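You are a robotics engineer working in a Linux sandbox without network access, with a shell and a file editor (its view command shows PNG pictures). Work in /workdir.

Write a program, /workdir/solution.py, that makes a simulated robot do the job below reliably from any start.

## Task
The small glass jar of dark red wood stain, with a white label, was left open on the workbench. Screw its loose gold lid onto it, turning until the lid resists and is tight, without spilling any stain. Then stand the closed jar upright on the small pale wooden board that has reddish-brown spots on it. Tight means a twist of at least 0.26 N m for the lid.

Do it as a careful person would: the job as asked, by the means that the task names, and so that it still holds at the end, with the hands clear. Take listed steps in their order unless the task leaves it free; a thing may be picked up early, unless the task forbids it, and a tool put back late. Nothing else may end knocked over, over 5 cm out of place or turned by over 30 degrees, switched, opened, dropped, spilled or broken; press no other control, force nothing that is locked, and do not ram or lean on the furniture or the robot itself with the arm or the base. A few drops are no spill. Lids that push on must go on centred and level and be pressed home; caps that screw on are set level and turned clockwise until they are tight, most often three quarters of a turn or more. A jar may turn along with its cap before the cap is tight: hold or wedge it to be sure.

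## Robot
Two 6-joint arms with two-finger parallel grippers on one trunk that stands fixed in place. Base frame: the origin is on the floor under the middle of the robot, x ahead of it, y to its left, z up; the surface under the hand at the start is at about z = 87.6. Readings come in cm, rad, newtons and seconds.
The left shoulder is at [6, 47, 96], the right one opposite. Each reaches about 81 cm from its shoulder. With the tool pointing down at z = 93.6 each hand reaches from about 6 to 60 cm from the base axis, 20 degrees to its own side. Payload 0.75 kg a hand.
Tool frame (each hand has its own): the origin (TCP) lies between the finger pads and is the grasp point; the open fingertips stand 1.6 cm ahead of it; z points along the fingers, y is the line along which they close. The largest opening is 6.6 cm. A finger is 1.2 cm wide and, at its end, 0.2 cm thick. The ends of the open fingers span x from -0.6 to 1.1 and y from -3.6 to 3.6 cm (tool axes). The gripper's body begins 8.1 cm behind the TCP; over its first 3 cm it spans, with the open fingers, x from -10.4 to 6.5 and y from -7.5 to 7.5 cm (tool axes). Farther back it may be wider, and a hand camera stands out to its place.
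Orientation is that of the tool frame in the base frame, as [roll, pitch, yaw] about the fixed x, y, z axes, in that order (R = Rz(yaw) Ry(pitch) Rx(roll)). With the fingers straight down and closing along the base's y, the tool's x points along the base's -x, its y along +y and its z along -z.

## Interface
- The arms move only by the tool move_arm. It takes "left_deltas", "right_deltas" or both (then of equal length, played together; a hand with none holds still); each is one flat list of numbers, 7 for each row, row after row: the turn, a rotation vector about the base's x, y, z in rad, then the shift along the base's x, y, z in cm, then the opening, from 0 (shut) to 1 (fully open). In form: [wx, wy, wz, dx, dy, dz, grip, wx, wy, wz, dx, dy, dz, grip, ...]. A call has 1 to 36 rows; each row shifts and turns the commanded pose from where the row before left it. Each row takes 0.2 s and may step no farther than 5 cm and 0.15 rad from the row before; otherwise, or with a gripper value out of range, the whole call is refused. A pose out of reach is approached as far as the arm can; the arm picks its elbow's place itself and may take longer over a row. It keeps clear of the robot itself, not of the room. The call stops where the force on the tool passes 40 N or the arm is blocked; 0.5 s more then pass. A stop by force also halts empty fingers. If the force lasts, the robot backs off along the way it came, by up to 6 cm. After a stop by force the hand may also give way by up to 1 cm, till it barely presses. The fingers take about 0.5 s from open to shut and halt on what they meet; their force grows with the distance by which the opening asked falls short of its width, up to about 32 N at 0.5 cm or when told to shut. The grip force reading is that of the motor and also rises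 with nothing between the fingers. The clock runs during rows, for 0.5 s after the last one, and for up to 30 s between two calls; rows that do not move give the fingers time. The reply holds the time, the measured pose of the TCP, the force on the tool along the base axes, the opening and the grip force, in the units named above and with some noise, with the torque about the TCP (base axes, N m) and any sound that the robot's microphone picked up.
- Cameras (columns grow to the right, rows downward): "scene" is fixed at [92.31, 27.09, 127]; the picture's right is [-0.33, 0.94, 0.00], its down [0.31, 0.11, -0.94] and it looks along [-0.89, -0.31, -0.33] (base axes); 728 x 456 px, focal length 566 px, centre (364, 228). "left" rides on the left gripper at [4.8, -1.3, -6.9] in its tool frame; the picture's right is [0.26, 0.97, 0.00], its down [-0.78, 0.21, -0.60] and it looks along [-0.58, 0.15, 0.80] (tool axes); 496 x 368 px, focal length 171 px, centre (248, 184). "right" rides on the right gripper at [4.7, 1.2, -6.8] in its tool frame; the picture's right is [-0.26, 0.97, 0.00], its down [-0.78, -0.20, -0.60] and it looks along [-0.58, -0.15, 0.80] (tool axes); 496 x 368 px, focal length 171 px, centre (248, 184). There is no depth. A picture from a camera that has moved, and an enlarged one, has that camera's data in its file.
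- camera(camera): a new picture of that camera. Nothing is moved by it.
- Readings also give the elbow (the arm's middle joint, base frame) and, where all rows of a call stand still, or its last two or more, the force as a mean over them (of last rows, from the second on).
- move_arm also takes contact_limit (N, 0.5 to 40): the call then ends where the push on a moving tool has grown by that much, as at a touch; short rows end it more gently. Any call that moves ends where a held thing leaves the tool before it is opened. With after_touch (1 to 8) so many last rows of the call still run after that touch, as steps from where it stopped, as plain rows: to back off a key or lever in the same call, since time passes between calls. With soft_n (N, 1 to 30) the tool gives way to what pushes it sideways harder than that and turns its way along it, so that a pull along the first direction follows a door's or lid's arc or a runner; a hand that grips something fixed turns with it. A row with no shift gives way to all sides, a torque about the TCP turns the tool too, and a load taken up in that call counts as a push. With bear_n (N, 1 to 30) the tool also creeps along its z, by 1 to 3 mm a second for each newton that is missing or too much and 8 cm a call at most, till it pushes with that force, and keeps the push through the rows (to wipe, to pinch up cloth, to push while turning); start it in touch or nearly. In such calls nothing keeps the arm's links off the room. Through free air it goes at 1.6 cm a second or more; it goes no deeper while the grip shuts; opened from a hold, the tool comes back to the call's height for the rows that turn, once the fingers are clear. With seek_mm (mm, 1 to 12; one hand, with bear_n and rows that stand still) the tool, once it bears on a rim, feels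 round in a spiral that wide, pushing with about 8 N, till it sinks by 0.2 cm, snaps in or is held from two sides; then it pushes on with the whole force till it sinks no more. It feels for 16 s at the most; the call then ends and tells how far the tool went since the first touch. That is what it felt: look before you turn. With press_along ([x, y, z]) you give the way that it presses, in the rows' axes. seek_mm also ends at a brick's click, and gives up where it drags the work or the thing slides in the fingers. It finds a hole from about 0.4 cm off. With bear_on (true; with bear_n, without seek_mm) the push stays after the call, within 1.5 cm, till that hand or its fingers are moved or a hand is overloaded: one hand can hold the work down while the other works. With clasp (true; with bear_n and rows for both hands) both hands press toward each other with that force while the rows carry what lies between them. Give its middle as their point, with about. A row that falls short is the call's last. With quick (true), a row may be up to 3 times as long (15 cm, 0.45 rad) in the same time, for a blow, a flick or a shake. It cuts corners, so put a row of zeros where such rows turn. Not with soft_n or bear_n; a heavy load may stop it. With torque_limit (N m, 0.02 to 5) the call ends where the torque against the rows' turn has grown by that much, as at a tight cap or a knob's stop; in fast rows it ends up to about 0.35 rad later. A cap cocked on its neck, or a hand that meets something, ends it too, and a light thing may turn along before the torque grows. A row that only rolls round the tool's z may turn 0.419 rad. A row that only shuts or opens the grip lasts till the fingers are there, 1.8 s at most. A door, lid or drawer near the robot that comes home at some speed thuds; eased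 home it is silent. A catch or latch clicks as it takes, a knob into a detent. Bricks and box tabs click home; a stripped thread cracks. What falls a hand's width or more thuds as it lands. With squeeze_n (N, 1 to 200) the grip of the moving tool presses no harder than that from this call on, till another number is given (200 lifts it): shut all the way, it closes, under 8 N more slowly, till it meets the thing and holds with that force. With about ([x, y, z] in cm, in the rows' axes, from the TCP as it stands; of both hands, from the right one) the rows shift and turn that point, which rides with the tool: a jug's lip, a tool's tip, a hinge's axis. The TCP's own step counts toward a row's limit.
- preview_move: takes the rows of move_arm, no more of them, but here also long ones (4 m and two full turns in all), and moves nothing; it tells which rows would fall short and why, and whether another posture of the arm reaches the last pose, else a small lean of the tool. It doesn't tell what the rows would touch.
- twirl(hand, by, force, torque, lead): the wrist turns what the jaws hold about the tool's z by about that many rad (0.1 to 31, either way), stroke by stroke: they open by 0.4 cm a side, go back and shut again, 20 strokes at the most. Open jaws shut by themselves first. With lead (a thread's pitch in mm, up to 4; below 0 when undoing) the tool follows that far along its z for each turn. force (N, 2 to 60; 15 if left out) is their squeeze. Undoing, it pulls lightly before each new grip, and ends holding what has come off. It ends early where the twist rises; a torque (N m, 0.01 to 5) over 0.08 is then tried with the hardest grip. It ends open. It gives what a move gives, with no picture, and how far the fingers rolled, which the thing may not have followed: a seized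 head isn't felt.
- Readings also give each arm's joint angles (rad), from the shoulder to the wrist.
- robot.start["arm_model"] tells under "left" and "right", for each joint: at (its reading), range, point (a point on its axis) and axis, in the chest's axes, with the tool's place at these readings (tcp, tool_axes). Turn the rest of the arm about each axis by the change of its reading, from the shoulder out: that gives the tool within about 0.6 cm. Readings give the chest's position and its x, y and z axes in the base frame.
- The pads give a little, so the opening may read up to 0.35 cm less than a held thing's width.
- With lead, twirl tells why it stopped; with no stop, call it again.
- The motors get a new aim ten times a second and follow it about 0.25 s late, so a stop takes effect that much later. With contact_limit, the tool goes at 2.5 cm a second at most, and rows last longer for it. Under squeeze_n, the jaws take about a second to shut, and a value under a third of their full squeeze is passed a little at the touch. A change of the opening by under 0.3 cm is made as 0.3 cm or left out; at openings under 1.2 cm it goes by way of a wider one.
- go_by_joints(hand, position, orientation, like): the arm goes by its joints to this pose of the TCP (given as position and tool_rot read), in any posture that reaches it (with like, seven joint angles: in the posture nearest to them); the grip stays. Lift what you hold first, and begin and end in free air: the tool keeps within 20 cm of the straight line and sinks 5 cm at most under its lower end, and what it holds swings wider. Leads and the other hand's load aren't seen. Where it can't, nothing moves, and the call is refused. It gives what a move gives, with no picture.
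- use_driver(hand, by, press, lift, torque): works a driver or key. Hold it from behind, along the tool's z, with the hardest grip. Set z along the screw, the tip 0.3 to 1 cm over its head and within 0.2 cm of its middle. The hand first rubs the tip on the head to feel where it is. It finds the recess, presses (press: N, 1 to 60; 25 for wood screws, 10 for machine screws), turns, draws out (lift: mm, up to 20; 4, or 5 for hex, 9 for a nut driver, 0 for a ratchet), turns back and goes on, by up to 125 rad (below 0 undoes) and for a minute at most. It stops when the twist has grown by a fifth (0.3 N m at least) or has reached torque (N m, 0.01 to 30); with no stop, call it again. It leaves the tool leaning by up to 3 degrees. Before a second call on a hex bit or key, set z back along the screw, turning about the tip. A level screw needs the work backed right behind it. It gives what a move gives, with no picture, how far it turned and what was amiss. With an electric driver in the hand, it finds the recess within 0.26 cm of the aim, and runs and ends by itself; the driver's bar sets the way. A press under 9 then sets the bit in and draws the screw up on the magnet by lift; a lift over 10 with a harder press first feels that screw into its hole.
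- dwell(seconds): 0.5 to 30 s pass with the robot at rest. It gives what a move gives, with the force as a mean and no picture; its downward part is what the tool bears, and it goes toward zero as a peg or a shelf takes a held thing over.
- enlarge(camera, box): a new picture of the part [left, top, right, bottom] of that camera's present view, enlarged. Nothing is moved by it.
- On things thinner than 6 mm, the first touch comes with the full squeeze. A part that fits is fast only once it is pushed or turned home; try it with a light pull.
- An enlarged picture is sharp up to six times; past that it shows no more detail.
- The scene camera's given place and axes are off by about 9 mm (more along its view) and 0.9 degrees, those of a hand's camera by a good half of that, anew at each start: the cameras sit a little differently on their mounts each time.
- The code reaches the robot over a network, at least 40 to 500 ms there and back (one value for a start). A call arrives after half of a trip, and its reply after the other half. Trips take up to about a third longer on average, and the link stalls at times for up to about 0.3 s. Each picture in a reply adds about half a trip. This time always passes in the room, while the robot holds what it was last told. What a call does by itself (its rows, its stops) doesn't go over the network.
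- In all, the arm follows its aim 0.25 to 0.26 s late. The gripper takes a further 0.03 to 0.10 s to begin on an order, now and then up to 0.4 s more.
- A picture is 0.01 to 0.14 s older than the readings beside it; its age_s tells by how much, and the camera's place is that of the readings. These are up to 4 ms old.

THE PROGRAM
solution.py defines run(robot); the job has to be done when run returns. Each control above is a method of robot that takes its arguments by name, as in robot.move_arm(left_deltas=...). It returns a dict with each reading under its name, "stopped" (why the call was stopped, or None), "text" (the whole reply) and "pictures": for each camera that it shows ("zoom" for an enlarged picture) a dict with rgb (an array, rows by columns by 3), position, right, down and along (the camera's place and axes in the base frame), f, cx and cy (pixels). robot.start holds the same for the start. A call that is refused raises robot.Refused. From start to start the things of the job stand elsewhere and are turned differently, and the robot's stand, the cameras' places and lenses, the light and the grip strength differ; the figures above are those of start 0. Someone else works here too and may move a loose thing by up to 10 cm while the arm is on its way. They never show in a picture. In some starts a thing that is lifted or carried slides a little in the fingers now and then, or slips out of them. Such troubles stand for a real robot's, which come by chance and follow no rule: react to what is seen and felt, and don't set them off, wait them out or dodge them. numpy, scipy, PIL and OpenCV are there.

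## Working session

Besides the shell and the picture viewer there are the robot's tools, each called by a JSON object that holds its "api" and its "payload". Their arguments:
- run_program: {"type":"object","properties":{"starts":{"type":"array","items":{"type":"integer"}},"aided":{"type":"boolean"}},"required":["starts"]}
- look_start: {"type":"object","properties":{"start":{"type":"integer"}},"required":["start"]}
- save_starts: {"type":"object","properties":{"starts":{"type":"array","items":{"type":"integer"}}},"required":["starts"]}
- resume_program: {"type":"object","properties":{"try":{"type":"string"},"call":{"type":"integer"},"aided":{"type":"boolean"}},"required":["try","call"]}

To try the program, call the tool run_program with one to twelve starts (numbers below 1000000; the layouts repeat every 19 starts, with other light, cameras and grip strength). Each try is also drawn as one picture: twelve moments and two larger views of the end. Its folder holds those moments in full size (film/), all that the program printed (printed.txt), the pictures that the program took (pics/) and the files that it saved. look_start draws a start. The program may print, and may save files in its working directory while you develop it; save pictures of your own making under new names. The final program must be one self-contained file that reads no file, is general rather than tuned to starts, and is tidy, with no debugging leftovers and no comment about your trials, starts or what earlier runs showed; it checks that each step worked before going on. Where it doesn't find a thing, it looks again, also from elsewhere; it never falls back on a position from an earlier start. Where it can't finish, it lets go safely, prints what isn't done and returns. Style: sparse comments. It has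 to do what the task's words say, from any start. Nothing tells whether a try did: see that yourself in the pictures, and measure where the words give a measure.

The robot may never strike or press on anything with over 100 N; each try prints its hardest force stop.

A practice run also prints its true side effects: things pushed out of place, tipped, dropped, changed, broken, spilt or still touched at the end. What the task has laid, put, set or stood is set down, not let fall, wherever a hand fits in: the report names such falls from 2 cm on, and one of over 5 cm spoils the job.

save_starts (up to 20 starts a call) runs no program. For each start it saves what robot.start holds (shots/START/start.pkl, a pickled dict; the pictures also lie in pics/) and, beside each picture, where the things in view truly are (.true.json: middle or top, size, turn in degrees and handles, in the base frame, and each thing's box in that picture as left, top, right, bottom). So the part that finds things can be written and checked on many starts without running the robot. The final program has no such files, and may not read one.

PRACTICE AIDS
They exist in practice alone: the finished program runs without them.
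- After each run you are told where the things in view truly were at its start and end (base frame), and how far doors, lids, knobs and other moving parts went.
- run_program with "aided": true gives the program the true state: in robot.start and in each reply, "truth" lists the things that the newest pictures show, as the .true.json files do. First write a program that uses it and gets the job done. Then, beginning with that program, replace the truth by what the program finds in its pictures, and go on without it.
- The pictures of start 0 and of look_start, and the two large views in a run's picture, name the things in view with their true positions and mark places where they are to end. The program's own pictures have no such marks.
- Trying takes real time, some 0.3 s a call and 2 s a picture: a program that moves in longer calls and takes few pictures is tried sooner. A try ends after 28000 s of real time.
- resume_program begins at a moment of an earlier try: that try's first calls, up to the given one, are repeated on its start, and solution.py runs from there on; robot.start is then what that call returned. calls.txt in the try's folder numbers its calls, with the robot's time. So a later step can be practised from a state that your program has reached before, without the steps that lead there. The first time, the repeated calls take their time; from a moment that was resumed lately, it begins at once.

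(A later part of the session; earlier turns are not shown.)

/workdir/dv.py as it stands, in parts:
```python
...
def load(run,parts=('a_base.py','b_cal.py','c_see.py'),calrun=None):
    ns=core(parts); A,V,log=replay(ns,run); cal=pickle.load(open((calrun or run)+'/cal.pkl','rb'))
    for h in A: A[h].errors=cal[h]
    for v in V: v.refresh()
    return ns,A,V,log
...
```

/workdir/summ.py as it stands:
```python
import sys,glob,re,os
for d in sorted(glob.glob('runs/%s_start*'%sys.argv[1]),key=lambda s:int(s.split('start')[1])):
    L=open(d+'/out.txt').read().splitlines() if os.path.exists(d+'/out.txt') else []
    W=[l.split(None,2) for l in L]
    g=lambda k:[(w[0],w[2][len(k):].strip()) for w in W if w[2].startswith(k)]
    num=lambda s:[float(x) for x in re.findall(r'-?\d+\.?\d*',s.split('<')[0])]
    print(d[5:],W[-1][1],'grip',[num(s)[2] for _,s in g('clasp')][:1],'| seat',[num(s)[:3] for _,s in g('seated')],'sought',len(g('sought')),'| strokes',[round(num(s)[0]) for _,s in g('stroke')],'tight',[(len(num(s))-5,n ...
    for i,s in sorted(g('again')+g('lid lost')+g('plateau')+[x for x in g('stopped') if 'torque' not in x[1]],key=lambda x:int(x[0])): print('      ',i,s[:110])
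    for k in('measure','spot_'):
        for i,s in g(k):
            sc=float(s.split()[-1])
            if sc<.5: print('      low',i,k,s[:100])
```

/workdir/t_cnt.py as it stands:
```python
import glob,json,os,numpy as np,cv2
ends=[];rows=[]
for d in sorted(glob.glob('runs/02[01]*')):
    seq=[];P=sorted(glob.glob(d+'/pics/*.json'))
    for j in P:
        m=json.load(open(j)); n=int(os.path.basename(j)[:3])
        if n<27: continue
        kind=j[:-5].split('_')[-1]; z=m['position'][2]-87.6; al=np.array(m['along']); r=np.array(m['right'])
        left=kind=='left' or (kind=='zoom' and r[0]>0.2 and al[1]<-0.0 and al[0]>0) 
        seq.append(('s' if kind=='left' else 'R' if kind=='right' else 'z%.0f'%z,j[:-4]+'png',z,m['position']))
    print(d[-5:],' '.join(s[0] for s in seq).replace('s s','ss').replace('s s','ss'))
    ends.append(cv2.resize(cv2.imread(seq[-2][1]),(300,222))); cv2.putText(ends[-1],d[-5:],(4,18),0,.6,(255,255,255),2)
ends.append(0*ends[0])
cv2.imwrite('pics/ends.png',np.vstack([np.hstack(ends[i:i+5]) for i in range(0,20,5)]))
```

```bash
cd /workdir && python3 summ.py 022 | cut -c1-230; for d in runs/022*; do sed -n 4,11p $d/out.txt | cut -c1-110; done
```

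```text
022_start1040 t294 grip [32.9] | seat [[0.07, 0.07, 0.31]] sought 1 | strokes [89, 89, 88] tight [(6, [0.42, 0.46])] | final ['[-0.36  0.1 ] -3.15'] 
       69 right stopped in row 3 (right hand): it sank and bears again, or is held from two sides; the commanded pose is
      low 22 spot_ jar [49.  -2.6] 0.49
      low 31 spot_ board [39. 24.] 70 0.24
      low 33 spot_ board [41.  24.6] 0 0.41
022_start1059 t273 grip [33.1] | seat [[-0.0, -0.01, 0.02]] sought 0 | strokes [89, 89, 89, 44] tight [(5, [0.42, 0.46])] | final ['[-0.17 -0.07] -3.32'] 
      low 22 spot_ jar [49.2 -2.6] 0.46
      low 33 spot_ board [39.2 23.2] 70 0.18
022_start1078 t272 grip [33.1] | seat [[0.01, 0.03, 0.04]] sought 0 | strokes [89, 89, 76] tight [(9, [0.45, 0.58])] | final ['[-0.35  0.04] -3.15'] 
      low 37 spot_ board [38.6 23.2] 75 0.21
24 t69 measure left rim [49.59 -2.73  8.8 ] [ 0.59 -0.13  0.  ] 0.85
25 t72    go left [ 0.36 -0.1   0.09] [-0.09 -0.14  0.98] [  1  -6  -2 -10  -1  -1]
26 t72 measure left rim [49.5  -2.68  8.8 ] [-0.09  0.05  0.  ] 0.78
27 t75    go left [-0.07  0.09  0.01] [ 0.03 -0.29 -0.05] [  0  -2 -12   6   1 -15]
28 t77    go left [ 0.06 -0.16  0.08] [-0.28 -0.01 -0.09] [  0  -5  -4   3   3 -14]
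29 t78 clasp 5.27 5.83 32.90 
31 t82 spot_board [39. 24.] 70 0.24
33 t89 spot_board [41.  24.6] 0 0.41
24 t66 measure left rim [49.68 -2.7   8.8 ] [ 0.48 -0.1   0.  ] 0.85
25 t70    go left [ 0.06  0.06 -1.17] [0.71 0.84 0.49] [ 0 -8 -2 -4  0 -5]
26 t71    go left [ 0.01 -0.03 -0.41] [ 0.6   0.11 -0.09] [  0 -15  -2  -5  -2   0]
27 t71 measure left rim [49.92 -2.71  8.8 ] [ 0.24 -0.01  0.  ] 0.58
28 t73    go left [ 0.06 -0.07  0.43] [-0.66 -0.27 -0.02] [  0 -11   0   0   2  -8]
29 t75    go left [0.   0.06 0.  ] [-0.08 -0.1   0.09] [  1  -9  -4   7   2 -16]
30 t76    go left [0.04 0.04 0.05] [ 0.16 -0.04  0.15] [  1 -10  -1   3  -3 -10]
31 t78 clasp 5.20 5.86 33.10 
24 t66 measure left rim [49.68 -2.73  8.8 ] [ 0.68 -0.13  0.  ] 0.85
25 t70    go left [-0.44  0.01 -2.75] [ 2.16  1.64 -0.9 ] [  2 -13  23  -6  -9   3]
26 t71    go left [-0.19 -0.01 -1.15] [ 1.15  0.73 -0.57] [  1 -21   9 -11  -2  12]
27 t73    go left [ 0.07  0.09 -0.02] [ 0.03 -0.25  0.21] [  1 -21   6  -1  -3   3]
28 t73 measure left rim [49.8  -2.79  8.8 ] [ 0.13 -0.06  0.  ] 0.67
29 t75    go left [-0.17 -0.1   0.7 ] [-0.71  0.   -0.01] [ -1 -10   7 -10  -4   6]
30 t76    go left [ 0.04 -0.12 -0.26] [ 0.31  0.05 -0.07] [ -2 -18   9 -14  -6  13]
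31 t78    go left [ 0.14  0.13 -0.23] [-0.03  0.04  0.17] [  1 -21   6  -8  -4   4]
```

```bash
cd /workdir && python3 final.py && cp solution.py old/final_v2.py && diff old/final_v1.py solution.py
```

```text
unused {'run', '__init__', '_'}
undefined set()
long []
1027 lines
155c155,156
<         count = int(np.ceil(max(norm(step[:3]) / min(0.14, 0.06 * speed), norm(step[3:]) / speed, 1)))
---
>         swing = np.abs(aim - self.aim)[:3].max()
>         count = int(np.ceil(max(norm(step[:3]) / min(0.14, 0.06 * speed), norm(step[3:]) / speed, swing / 0.07, 1)))
```

{"api": "run_program", "payload": {"starts": [734101,734103,734105,734107,734109,734111,734113,734115,734117,734119,734121,734123]}}

```text
start 734101: the program ran to its end; ended at 254 s after 126 calls; force stops 0; side effects: none; picture: runs/023_start734101/film.png
truly, at the start (base frame, cm): stain jar middle [34.8, -6.7, 92.0], turned 56.0 degrees; maple blank middle [32.2, 10.7, 88.6], turned 49.0 degrees; lid middle [39.0, -15.0, 88.3], turned -90.0 degrees; felt rubbing block middle [57.0, -21.0, 89.1], turned -10.0 degrees; guitar neck middle [63.0, 19.3, 89.1], turned 90.0 degrees
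truly, at the end (base frame, cm): stain jar middle [32.1, 10.8, 94.0], turned 64.0 degrees; maple blank middle [32.2, 10.7, 88.6], turned 49.0 degrees; lid middle [32.1, 10.8, 98.0], turned 82.0 degrees; felt rubbing block middle [57.0, -21.0, 89.1], turned -10.0 degrees; sixth tuning key middle [57.7, 39.8, 88.6], turned to -0.0 degrees (shut 0.0, open 360.0)
truly, parts that move: sixth tuning key turns from 0 (shut) to 360 (open) degrees: -0 at the start, -0 to -0 on the way, -0 at the end; fifth tuning key turns from 0 (shut) to 360 (open) degrees: -0 at the start, -0 to -0 on the way, -0 at the end; fourth tuning key turns from 0 (shut) to 360 (open) degrees: -0 at the start, -0 to -0 on the way, -0 at the end; capo jaw turns from 10 (shut) to -8 (open) degrees: -0 at the start, -0 to -0 on the way, -0 at the end

start 734103: the program ran to its end; ended at 218 s after 124 calls; force stops 0; side effects: none; picture: runs/023_start734103/film.png
truly, at the start (base frame, cm): stain jar middle [35.5, 5.7, 92.0], turned 47.0 degrees; maple blank middle [36.3, 20.0, 88.6], turned 74.0 degrees; lid middle [39.0, -10.0, 88.3], turned -90.0 degrees; felt rubbing block middle [57.0, -16.0, 89.1], turned -10.0 degrees; guitar neck middle [63.0, 24.3, 89.1], turned 90.0 degrees
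truly, at the end (base frame, cm): stain jar middle [36.2, 20.1, 94.0], turned 60.0 degrees; maple blank middle [36.3, 20.0, 88.6], turned 74.0 degrees; lid middle [36.2, 20.1, 98.0], turned 71.0 degrees; felt rubbing block middle [57.0, -16.0, 89.1], turned -10.0 degrees; truss rod wrench middle [66.3, -34.6, 88.5], turned 177.0 degrees
truly, parts that move: sixth tuning key turns from 0 (shut) to 360 (open) degrees: -0 at the start, -0 to -0 on the way, -0 at the end; fifth tuning key turns from 0 (shut) to 360 (open) degrees: -0 at the start, -0 to -0 on the way, -0 at the end; fourth tuning key turns from 0 (shut) to 360 (open) degrees: -0 at the start, -0 to -0 on the way, -0 at the end; capo jaw turns from 10 (shut) to -8 (open) degrees: -0 at the start, -0 to -0 on the way, -0 at the end; first tuning key turns from 0 (shut) to 360 (open) degrees: 0 at the start, 0 to 0 on the way, 0 at the end; second tuning key turns from 0 (shut) to 360 (open) degrees: 0 at the start, 0 to 0 on the way, 0 at the end

start 734105: the program ran to its end; ended at 249 s after 131 calls; force stops 0; side effects: none; picture: runs/023_start734105/film.png
truly, at the start (base frame, cm): stain jar middle [42.0, 3.4, 92.0], turned -127.0 degrees; maple blank middle [27.4, 6.0, 88.6], turned -89.0 degrees; lid middle [34.0, -15.0, 88.3], turned -90.0 degrees; felt rubbing block middle [52.0, -21.0, 89.1], turned -10.0 degrees; guitar neck middle [58.0, 19.3, 89.1], turned 90.0 degrees; sixth tuning key middle [52.7, 39.8, 88.6], turned to -0.0 degrees (shut 0.0, open 360.0)
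truly, at the end (base frame, cm): stain jar middle [27.3, 6.0, 94.0], turned -140.0 degrees; maple blank middle [27.4, 6.0, 88.6], turned -89.0 degrees; lid middle [27.3, 6.0, 98.0], turned 54.0 degrees; felt rubbing block middle [52.0, -21.0, 89.1], turned -10.0 degrees; sixth tuning key middle [52.7, 39.8, 88.6], turned to -0.0 degrees (shut 0.0, open 360.0); fifth tuning key middle [52.7, 43.4, 88.6], turned to -0.0 degrees (shut 0.0, open 360.0); truss rod wrench middle [61.3, -39.6, 88.5], turned 177.0 degrees; fourth tuning key middle [52.7, 47.0, 88.6], turned to -0.0 degrees (shut 0.0, open 360.0); guitar neck middle [58.0, 19.3, 89.1], turned 90.0 degrees
truly, parts that move: sixth tuning key turns from 0 (shut) to 360 (open) degrees: -0 at the start, -0 to -0 on the way, -0 at the end; fifth tuning key turns from 0 (shut) to 360 (open) degrees: -0 at the start, -0 to -0 on the way, -0 at the end; fourth tuning key turns from 0 (shut) to 360 (open) degrees: -0 at the start, -0 to -0 on the way, -0 at the end; first tuning key turns from 0 (shut) to 360 (open) degrees: 0 at the start, 0 to 0 on the way, 0 at the end; second tuning key turns from 0 (shut) to 360 (open) degrees: 0 at the start, 0 to 0 on the way, 0 at the end; third tuning key turns from 0 (shut) to 360 (open) degrees: 0 at the start, 0 to 0 on the way, 0 at the end; heat dial turns from -120 (shut) to 120 (open) degrees: -120 at the start, -120 to -120 on the way, -120 at the end; capo jaw turns from 10 (shut) to -8 (open) degrees: -0 at the start, -0 to -0 on the way, -0 at the end

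start 734107: the program ran to its end; ended at 272 s after 152 calls; force stops 0; side effects: none; picture: runs/023_start734107/film.png
truly, at the start (base frame, cm): stain jar middle [41.7, -1.0, 92.0], turned 141.0 degrees; maple blank middle [28.9, 10.9, 88.6], turned 168.0 degrees; lid middle [34.0, -15.0, 88.3], turned -90.0 degrees; felt rubbing block middle [52.0, -21.0, 89.1], turned -10.0 degrees; guitar neck middle [58.0, 19.3, 89.1], turned 90.0 degrees
truly, at the end (base frame, cm): stain jar middle [28.6, 10.6, 94.0], turned 137.0 degrees; maple blank middle [28.9, 10.9, 88.6], turned 168.0 degrees; lid middle [28.6, 10.6, 98.0], turned 97.0 degrees; felt rubbing block middle [52.0, -21.0, 89.1], turned -10.0 degrees; sixth tuning key middle [52.7, 39.8, 88.6], turned to -0.0 degrees (shut 0.0, open 360.0); fifth tuning key middle [52.7, 43.4, 88.6], turned to -0.0 degrees (shut 0.0, open 360.0); fourth tuning key middle [52.7, 47.0, 88.6], turned to -0.0 degrees (shut 0.0, open 360.0); truss rod wrench middle [61.3, -39.6, 88.5], turned 177.0 degrees; guitar neck middle [58.0, 19.3, 89.1], turned 90.0 degrees
truly, parts that move: sixth tuning key turns from 0 (shut) to 360 (open) degrees: -0 at the start, -0 to -0 on the way, -0 at the end; first tuning key turns from 0 (shut) to 360 (open) degrees: 0 at the start, 0 to 0 on the way, 0 at the end; heat dial turns from -120 (shut) to 120 (open) degrees: -120 at the start, -120 to -120 on the way, -120 at the end; soldering station switch turns from -14 (shut) to 14 (open) degrees: -14 at the start, -14 to -14 on the way, -14 at the end; capo jaw turns from 10 (shut) to -8 (open) degrees: -0 at the start, -0 to -0 on the way, -0 at the end; fifth tuning key turns from 0 (shut) to 360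 (open) degrees: -0 at the start, -0 to -0 on the way, -0 at the end; fourth tuning key turns from 0 (shut) to 360 (open) degrees: -0 at the start, -0 to -0 on the way, -0 at the end

start 734109: the program ran to its end; ended at 245 s after 128 calls; force stops 0; side effects: none; picture: runs/023_start734109/film.png
truly, at the start (base frame, cm): stain jar middle [34.1, -5.2, 92.0], turned 165.0 degrees; maple blank middle [45.4, 25.4, 88.6], turned 28.0 degrees; lid middle [34.0, -15.0, 88.3], turned -90.0 degrees; felt rubbing block middle [52.0, -21.0, 89.1], turned -10.0 degrees; guitar neck middle [58.0, 19.3, 89.1], turned 90.0 degrees
truly, at the end (base frame, cm): stain jar middle [45.5, 25.2, 94.0], turned -163.0 degrees; maple blank middle [45.4, 25.4, 88.6], turned 28.0 degrees; lid middle [45.5, 25.2, 98.0], turned 131.0 degrees; felt rubbing block middle [52.0, -21.0, 89.1], turned -10.0 degrees; sixth tuning key middle [52.7, 39.8, 88.6], turned to -0.0 degrees (shut 0.0, open 360.0); fifth tuning key middle [52.7, 43.4, 88.6], turned to -0.0 degrees (shut 0.0, open 360.0); truss rod wrench middle [61.3, -39.6, 88.5], turned 177.0 degrees; fourth tuning key middle [52.7, 47.0, 88.6], turned to -0.0 degrees (shut 0.0, open 360.0); guitar neck middle [58.0, 19.3, 89.1], turned 90.0 degrees
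truly, parts that move: sixth tuning key turns from 0 (shut) to 360 (open) degrees: -0 at the start, -0 to -0 on the way, -0 at the end; fifth tuning key turns from 0 (shut) to 360 (open) degrees: -0 at the start, -0 to -0 on the way, -0 at the end; first tuning key turns from 0 (shut) to 360 (open) degrees: 0 at the start, 0 to 0 on the way, 0 at the end; second tuning key turns from 0 (shut) to 360 (open) degrees: 0 at the start, 0 to 0 on the way, 0 at the end; third tuning key turns from 0 (shut) to 360 (open) degrees: 0 at the start, 0 to 0 on the way, 0 at the end; fourth tuning key turns from 0 (shut) to 360 (open) degrees: -0 at the start, -0 to -0 on the way, -0 at the end; capo jaw turns from 10 (shut) to -8 (open) degrees: -0 at the start, -0 to -0 on the way, -0 at the end

start 734111: the program ran to its end; ended at 237 s after 131 calls; force stops 0; side effects: none; picture: runs/023_start734111/film.png
truly, at the start (base frame, cm): stain jar middle [41.6, -1.4, 92.0], turned 8.0 degrees; maple blank middle [43.1, 19.4, 88.6], turned 110.0 degrees; lid middle [34.0, -15.0, 88.3], turned -90.0 degrees; felt rubbing block middle [52.0, -21.0, 89.1], turned -10.0 degrees; guitar neck middle [58.0, 19.3, 89.1], turned 90.0 degrees; sixth tuning key middle [52.7, 39.8, 88.6], turned to -0.0 degrees (shut 0.0, open 360.0)
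truly, at the end (base frame, cm): stain jar middle [43.3, 19.1, 94.0], turned 24.0 degrees; maple blank middle [43.1, 19.4, 88.6], turned 110.0 degrees; lid middle [43.3, 19.1, 98.0], turned 132.0 degrees; felt rubbing block middle [52.0, -21.0, 89.1], turned -10.0 degrees; sixth tuning key middle [52.7, 39.8, 88.6], turned to -0.0 degrees (shut 0.0, open 360.0); fifth tuning key middle [52.7, 43.4, 88.6], turned to -0.0 degrees (shut 0.0, open 360.0); truss rod wrench middle [61.3, -39.6, 88.5], turned 177.0 degrees; fourth tuning key middle [52.7, 47.0, 88.6], turned to -0.0 degrees (shut 0.0, open 360.0); guitar neck middle [58.0, 19.3, 89.1], turned 90.0 degrees
truly, parts that move: sixth tuning key turns from 0 (shut) to 360 (open) degrees: -0 at the start, -0 to -0 on the way, -0 at the end; fifth tuning key turns from 0 (shut) to 360 (open) degrees: -0 at the start, -0 to -0 on the way, -0 at the end; fourth tuning key turns from 0 (shut) to 360 (open) degrees: -0 at the start, -0 to -0 on the way, -0 at the end; first tuning key turns from 0 (shut) to 360 (open) degrees: 0 at the start, 0 to 0 on the way, 0 at the end; second tuning key turns from 0 (shut) to 360 (open) degrees: 0 at the start, 0 to 0 on the way, 0 at the end; third tuning key turns from 0 (shut) to 360 (open) degrees: 0 at the start, 0 to 0 on the way, 0 at the end; capo jaw turns from 10 (shut) to -8 (open) degrees: -0 at the start, -0 to -0 on the way, -0 at the end; heat dial turns from -120 (shut) to 120 (open) degrees: -120 at the start, -120 to -120 on the way, -120 at the end

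start 734113: the program ran to its end; ended at 320 s after 159 calls; force stops 0; side effects: none; picture: runs/023_start734113/film.png
truly, at the start (base frame, cm): stain jar middle [40.2, -5.4, 92.0], turned -33.0 degrees; maple blank middle [40.9, 12.1, 88.6], turned 160.0 degrees; lid middle [34.0, -15.0, 88.3], turned -90.0 degrees; felt rubbing block middle [52.0, -21.0, 89.1], turned -10.0 degrees; guitar neck middle [58.0, 19.3, 89.1], turned 90.0 degrees
truly, at the end (base frame, cm): stain jar middle [40.9, 12.1, 94.0], turned -29.0 degrees; maple blank middle [40.9, 12.1, 88.6], turned 160.0 degrees; lid middle [40.9, 12.1, 98.0], turned 115.0 degrees; felt rubbing block middle [52.0, -21.0, 89.1], turned -10.0 degrees; sixth tuning key middle [52.7, 39.8, 88.6], turned to -0.0 degrees (shut 0.0, open 360.0); fifth tuning key middle [52.7, 43.4, 88.6], turned to -0.0 degrees (shut 0.0, open 360.0); truss rod wrench middle [61.3, -39.6, 88.5], turned 177.0 degrees; fourth tuning key middle [52.7, 47.0, 88.6], turned to -0.0 degrees (shut 0.0, open 360.0); guitar neck middle [58.0, 19.3, 89.1], turned 90.0 degrees
truly, parts that move: capo jaw turns from 10 (shut) to -8 (open) degrees: -0 at the start, -0 to -0 on the way, -0 at the end; sixth tuning key turns from 0 (shut) to 360 (open) degrees: -0 at the start, -0 to -0 on the way, -0 at the end; first tuning key turns from 0 (shut) to 360 (open) degrees: 0 at the start, 0 to 0 on the way, 0 at the end; fifth tuning key turns from 0 (shut) to 360 (open) degrees: -0 at the start, -0 to -0 on the way, -0 at the end; heat dial turns from -120 (shut) to 120 (open) degrees: -120 at the start, -120 to -120 on the way, -120 at the end; fourth tuning key turns from 0 (shut) to 360 (open) degrees: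 -0 at the start, -0 to -0 on the way, -0 at the end; second tuning key turns from 0 (shut) to 360 (open) degrees: 0 at the start, 0 to 0 on the way, 0 at the end

start 734115: the program ran to its end; ended at 288 s after 127 calls; force stops 0; side effects: none; picture: runs/023_start734115/film.png
truly, at the start (base frame, cm): stain jar middle [26.5, 1.4, 92.0], turned 155.0 degrees; maple blank middle [37.3, 26.4, 88.6], turned -10.0 degrees; lid middle [34.0, -15.0, 88.3], turned -90.0 degrees; felt rubbing block middle [52.0, -21.0, 89.1], turned -10.0 degrees; guitar neck middle [58.0, 19.3, 89.1], turned 90.0 degrees
truly, at the end (base frame, cm): stain jar middle [37.3, 26.3, 94.0], turned -172.0 degrees; maple blank middle [37.3, 26.4, 88.6], turned -10.0 degrees; lid middle [37.3, 26.3, 98.0], turned 117.0 degrees; felt rubbing block middle [52.0, -21.0, 89.1], turned -10.0 degrees; sixth tuning key middle [52.7, 39.8, 88.6], turned to -0.0 degrees (shut 0.0, open 360.0); fifth tuning key middle [52.7, 43.4, 88.6], turned to -0.0 degrees (shut 0.0, open 360.0); fourth tuning key middle [52.7, 47.0, 88.6], turned to -0.0 degrees (shut 0.0, open 360.0); guitar neck middle [58.0, 19.3, 89.1], turned 90.0 degrees; truss rod wrench middle [61.3, -39.6, 88.5], turned 177.0 degrees
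truly, parts that move: capo jaw turns from 10 (shut) to -8 (open) degrees: -0 at the start, -0 to -0 on the way, -0 at the end; sixth tuning key turns from 0 (shut) to 360 (open) degrees: -0 at the start, -0 to -0 on the way, -0 at the end; first tuning key turns from 0 (shut) to 360 (open) degrees: 0 at the start, 0 to 0 on the way, 0 at the end; second tuning key turns from 0 (shut) to 360 (open) degrees: 0 at the start, 0 to 0 on the way, 0 at the end; fifth tuning key turns from 0 (shut) to 360 (open) degrees: -0 at the start, -0 to -0 on the way, -0 at the end; fourth tuning key turns from 0 (shut) to 360 (open) degrees: -0 at the start, -0 to -0 on the way, -0 at the end; third tuning key turns from 0 (shut) to 360 (open) degrees: 0 at the start, 0 to 0 on the way, 0 at the end

start 734117: the program ran to its end; ended at 272 s after 146 calls; force stops 0; side effects: none; picture: runs/023_start734117/film.png
truly, at the start (base frame, cm): stain jar middle [48.9, -3.7, 92.0], turned -115.0 degrees; maple blank middle [35.8, 19.1, 88.6], turned -174.0 degrees; lid middle [39.0, -20.0, 88.3], turned -90.0 degrees; felt rubbing block middle [57.0, -26.0, 89.1], turned -10.0 degrees; guitar neck middle [63.0, 14.3, 89.1], turned 90.0 degrees
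truly, at the end (base frame, cm): stain jar middle [35.5, 18.8, 94.0], turned -109.0 degrees; maple blank middle [35.8, 19.1, 88.6], turned -174.0 degrees; lid middle [35.5, 18.8, 98.0], turned 106.0 degrees; felt rubbing block middle [57.0, -26.0, 89.1], turned -10.0 degrees; sixth tuning key middle [57.7, 34.8, 88.6], turned to -0.0 degrees (shut 0.0, open 360.0); fifth tuning key middle [57.7, 38.4, 88.6], turned to -0.0 degrees (shut 0.0, open 360.0); fourth tuning key middle [57.7, 42.0, 88.6], turned to -0.0 degrees (shut 0.0, open 360.0)
truly, parts that move: sixth tuning key turns from 0 (shut) to 360 (open) degrees: -0 at the start, -0 to -0 on the way, -0 at the end; fifth tuning key turns from 0 (shut) to 360 (open) degrees: -0 at the start, -0 to -0 on the way, -0 at the end; heat dial turns from -120 (shut) to 120 (open) degrees: -120 at the start, -120 to -120 on the way, -120 at the end; soldering station switch turns from -14 (shut) to 14 (open) degrees: -14 at the start, -14 to -14 on the way, -14 at the end; first tuning key turns from 0 (shut) to 360 (open) degrees: 0 at the start, 0 to 0 on the way, 0 at the end; capo jaw turns from 10 (shut) to -8 (open) degrees: -0 at the start, -0 to -0 on the way, -0 at the end; fourth tuning key turns from 0 (shut) to 360 (open) degrees: -0 at the start, -0 to -0 on the way, -0 at the end; second tuning key turns from 0 (shut) to 360 (open) degrees: 0 at the start, 0 to 0 on the way, 0 at the end

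start 734119: the program ran to its end; ended at 238 s after 133 calls; force stops 0; side effects: none; picture: runs/023_start734119/film.png
truly, at the start (base frame, cm): stain jar middle [40.1, -2.4, 92.0], turned 41.0 degrees; maple blank middle [42.7, 22.5, 88.6], turned 122.0 degrees; lid middle [34.0, -15.0, 88.3], turned -90.0 degrees; felt rubbing block middle [52.0, -21.0, 89.1], turned -10.0 degrees; guitar neck middle [58.0, 19.3, 89.1], turned 90.0 degrees; sixth tuning key middle [52.7, 39.8, 88.6], turned to -0.0 degrees (shut 0.0, open 360.0)
truly, at the end (base frame, cm): stain jar middle [42.5, 22.2, 94.0], turned 67.0 degrees; maple blank middle [42.7, 22.5, 88.6], turned 122.0 degrees; lid middle [42.5, 22.2, 98.0], turned 142.0 degrees; felt rubbing block middle [52.0, -21.0, 89.1], turned -10.0 degrees; sixth tuning key middle [52.7, 39.8, 88.6], turned to -0.0 degrees (shut 0.0, open 360.0); fifth tuning key middle [52.7, 43.4, 88.6], turned to -0.0 degrees (shut 0.0, open 360.0); fourth tuning key middle [52.7, 47.0, 88.6], turned to -0.0 degrees (shut 0.0, open 360.0); truss rod wrench middle [61.3, -39.6, 88.5], turned 177.0 degrees; guitar neck middle [58.0, 19.3, 89.1], turned 90.0 degrees
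truly, parts that move: sixth tuning key turns from 0 (shut) to 360 (open) degrees: -0 at the start, -0 to -0 on the way, -0 at the end; fifth tuning key turns from 0 (shut) to 360 (open) degrees: -0 at the start, -0 to -0 on the way, -0 at the end; fourth tuning key turns from 0 (shut) to 360 (open) degrees: -0 at the start, -0 to -0 on the way, -0 at the end; first tuning key turns from 0 (shut) to 360 (open) degrees: 0 at the start, 0 to 0 on the way, 0 at the end; second tuning key turns from 0 (shut) to 360 (open) degrees: 0 at the start, 0 to 0 on the way, 0 at the end; third tuning key turns from 0 (shut) to 360 (open) degrees: 0 at the start, 0 to 0 on the way, 0 at the end; heat dial turns from -120 (shut) to 120 (open) degrees: -120 at the start, -120 to -120 on the way, -120 at the end; capo jaw turns from 10 (shut) to -8 (open) degrees: -0 at the start, -0 to -0 on the way, -0 at the end

start 734121: the program ran to its end; ended at 242 s after 131 calls; force stops 0; side effects: none; picture: runs/023_start734121/film.png
truly, at the start (base frame, cm): stain jar middle [43.2, 9.0, 92.0], turned 134.0 degrees; maple blank middle [35.5, 20.5, 88.6], turned 93.0 degrees; lid middle [34.0, -10.0, 88.3], turned -90.0 degrees; felt rubbing block middle [52.0, -16.0, 89.1], turned -10.0 degrees; guitar neck middle [58.0, 24.3, 89.1], turned 90.0 degrees
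truly, at the end (base frame, cm): stain jar middle [35.1, 20.4, 94.0], turned 130.0 degrees; maple blank middle [35.5, 20.5, 88.6], turned 93.0 degrees; lid middle [35.1, 20.4, 98.0], turned 93.0 degrees; felt rubbing block middle [52.0, -16.0, 89.1], turned -10.0 degrees; sixth tuning key middle [52.7, 44.8, 88.6], turned to -0.0 degrees (shut 0.0, open 360.0); truss rod wrench middle [61.3, -34.6, 88.5], turned 177.0 degrees; guitar neck middle [58.0, 24.3, 89.1], turned 90.0 degrees; fifth tuning key middle [52.7, 48.4, 88.6], turned to -0.0 degrees (shut 0.0, open 360.0); capo jaw middle [62.5, -38.7, 88.5], turned to -0.0 degrees (shut 10.0, open -8.0); capo middle [62.4, -39.3, 88.5], turned -90.0 degrees
truly, parts that move: capo jaw turns from 10 (shut) to -8 (open) degrees: -0 at the start, -0 to -0 on the way, -0 at the end; heat dial turns from -120 (shut) to 120 (open) degrees: -120 at the start, -120 to -120 on the way, -120 at the end; glue pot switch turns from -14 (shut) to 14 (open) degrees: -14 at the start, -14 to -14 on the way, -14 at the end; sixth tuning key turns from 0 (shut) to 360 (open) degrees: -0 at the start, -0 to -0 on the way, -0 at the end; fifth tuning key turns from 0 (shut) to 360 (open) degrees: -0 at the start, -0 to -0 on the way, -0 at the end; first tuning key turns from 0 (shut) to 360 (open) degrees: 0 at the start, 0 to 0 on the way, 0 at the end; fourth tuning key turns from 0 (shut) to 360 (open) degrees: -0 at the start, -0 to -0 on the way, -0 at the end; second tuning key turns from 0 (shut) to 360 (open) degrees: 0 at the start, 0 to 0 on the way, 0 at the end

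start 734123: the program ran to its end; ended at 261 s after 129 calls; force stops 0; side effects: none; picture: runs/023_start734123/film.png
truly, at the start (base frame, cm): stain jar middle [35.7, 0.3, 92.0], turned -31.0 degrees; maple blank middle [35.5, 17.0, 88.6], turned 74.0 degrees; lid middle [39.0, -15.0, 88.3], turned -90.0 degrees; felt rubbing block middle [57.0, -21.0, 89.1], turned -10.0 degrees; guitar neck middle [63.0, 19.3, 89.1], turned 90.0 degrees
truly, at the end (base frame, cm): stain jar middle [35.6, 16.8, 94.0], turned -23.0 degrees; maple blank middle [35.5, 17.0, 88.6], turned 74.0 degrees; lid middle [35.6, 16.8, 98.0], turned 83.0 degrees; felt rubbing block middle [57.0, -21.0, 89.1], turned -10.0 degrees; sixth tuning key middle [57.7, 39.8, 88.6], turned to -0.0 degrees (shut 0.0, open 360.0)
truly, parts that move: capo jaw turns from 10 (shut) to -8 (open) degrees: -0 at the start, -0 to -0 on the way, -0 at the end; sixth tuning key turns from 0 (shut) to 360 (open) degrees: -0 at the start, -0 to -0 on the way, -0 at the end; fifth tuning key turns from 0 (shut) to 360 (open) degrees: -0 at the start, -0 to -0 on the way, -0 at the end; fourth tuning key turns from 0 (shut) to 360 (open) degrees: -0 at the start, -0 to -0 on the way, -0 at the end; first tuning key turns from 0 (shut) to 360 (open) degrees: 0 at the start, 0 to 0 on the way, 0 at the end; second tuning key turns from 0 (shut) to 360 (open) degrees: 0 at the start, 0 to 0 on the way, 0 at the end
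```

```bash
cd /workdir && cmp solution.py runs/023_start734123/solution.py; echo "printed bytes: $(cat runs/023*/printed.txt | wc -c)"; sed -i "s#runs/02\[01\]\*#runs/023*#; s#seq\[-2\]\[1\]#sorted(glob.glob(d+'/film/*'))[-1]#; s#(300,222)#(400,250)#; s#^ends.append(0\*ends\[0\])##; s#ends\[i:i+5\]) for i in range(0,20,5)#ends[i:i+4]) for i in range(0,12,4)#" t_cnt.py && python3 t_cnt.py
```

```text
printed bytes: 0
34101 s z19 z13 z29 z20 z11 z20 z20 z16 z29 ssssss z30 z21 z30
34103 s z19 z13 z29 ssss z20 z12 z21 z21 z17 z29 sssssss z29 z21 z30
34105 s z19 z13 z29 sssss z20 z12 z20 z20 z17 z29 ssssss z28 z21 z29
34107 s z19 z13 z29 ssss z20 z11 z20 z20 z17 z29 sss z19 z13 z29 sssss z29 z21 z29
34109 s z18 z12 z29 z20 z11 z20 z20 z17 z29 ssssssss z29 z21 z29
34111 s z19 z13 z29 ssss z20 z11 z21 z20 z17 z29 sssssss z30 z21 z30
34113 s z19 z13 z29 ss z20 s z19 z13 z29 ssss z21 z12 z20 z20 z17 z29 ssssss z29 z21 z29
34115 s z19 z13 z29 sss z20 z11 z20 z20 z16 z29 ssssssss z30 z21 z30
34117 s z18 z13 z29 z29 z29 ssss z20 z11 z20 z19 z16 z29 ssssssss z29 z21 z29
34119 z19 z13 z29 sss z20 z12 z20 z20 z16 z29 sssssss z29 z21 z29
34121 s z19 z13 z29 sssss z20 z11 z20 z20 z16 z29 sssssss z30 z21 z30
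34123 s z19 z13 z29 sss z20 z11 z20 z19 z16 z29 sssssss z30 z21 z30
```

View /workdir/pics/ends.png

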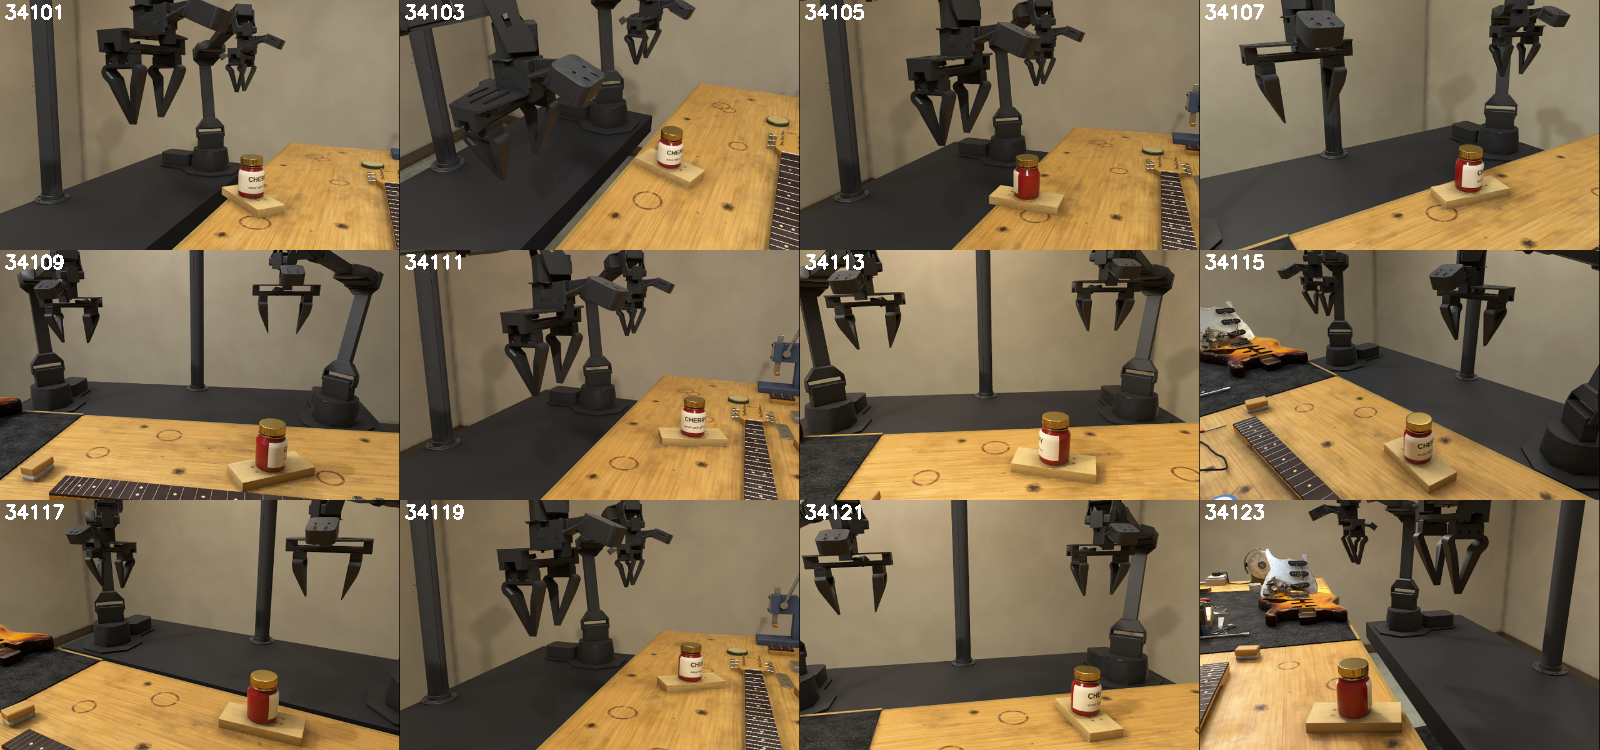

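```bash
cd /workdir && ls runs/023_start734101/pics | grep png | head -15 | tr '\n' ' '; echo; python3 - <<'EOF'
import glob,cv2,json,os,numpy as np
rows=[]
for d,pick in (('runs/023_start734113',lambda P:P[15:21]),('runs/023_start734107',lambda P:P[26:32])):
    P=pick(sorted(glob.glob(d+'/pics/*.png'))); row=[]
    for p in P:
        im=cv2.resize(cv2.imread(p),(300,222)); cv2.putText(im,os.path.basename(p),(4,215),0,.55,(255,255,255),2); row.append(im)
        print(os.path.basename(p),json.load(open(p[:-3]+'json'))['position'],end='; ')
    rows.append(np.hstack(row)); print()
cv2.imwrite('pics/slips.png',np.vstack(rows))
EOF
```

```text
000_left.png 000_right.png 000_scene.png 003_right.png 006_right.png 009_right.png 011_right.png 014_right.png 017_left.png 020_left.png 022_left.png 025_left.png 027_left.png 030_zoom.png 033_zoom.png 
041_zoom.png [32.62, -20.21, 116.64]; 044_left.png [31.96, -2.66, 92.77]; 047_left.png [32.13, -2.53, 93.8]; 055_zoom.png [26.94, -1.45, 107.11]; 056_left.png [26.94, -1.45, 107.12]; 059_zoom.png [29.99, -2.76, 106.78]; 
129_left.png [21.35, -2.47, 92.29]; 132_left.png [21.46, -2.51, 93.64]; 135_left.png [21.36, 2.83, 94.13]; 146_zoom.png [19.71, 3.23, 106.61]; 148_zoom.png [19.16, 4.2, 100.68]; 155_zoom.png [34.66, -21.32, 116.84]; 
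```

View /workdir/pics/slips.png

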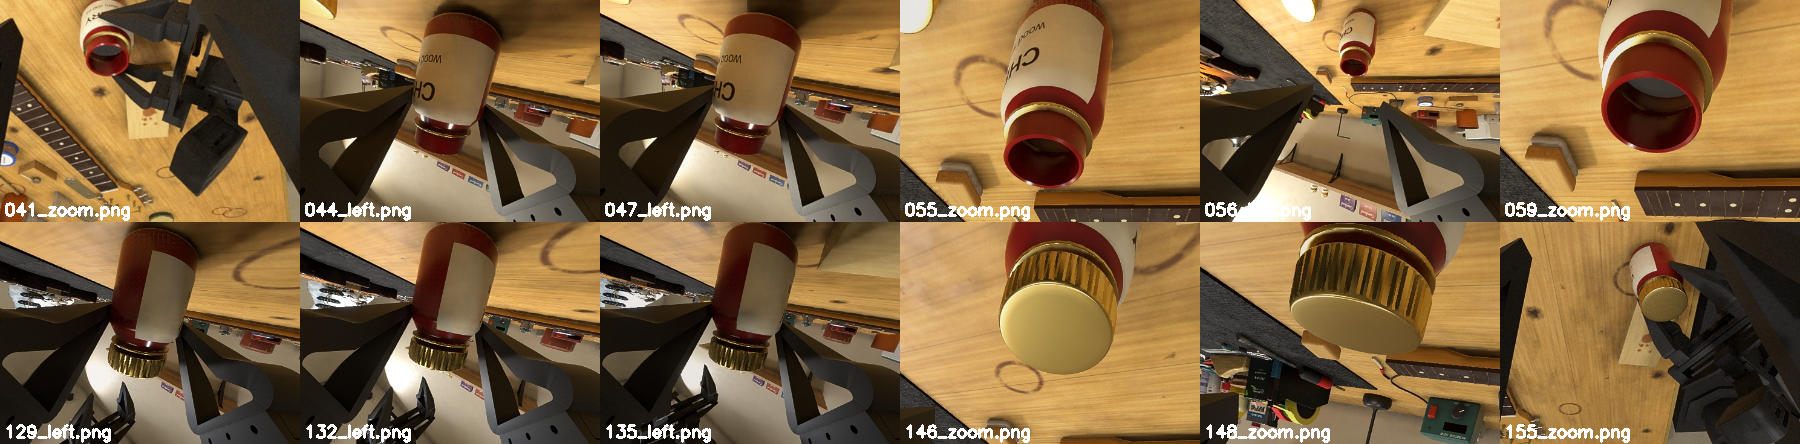

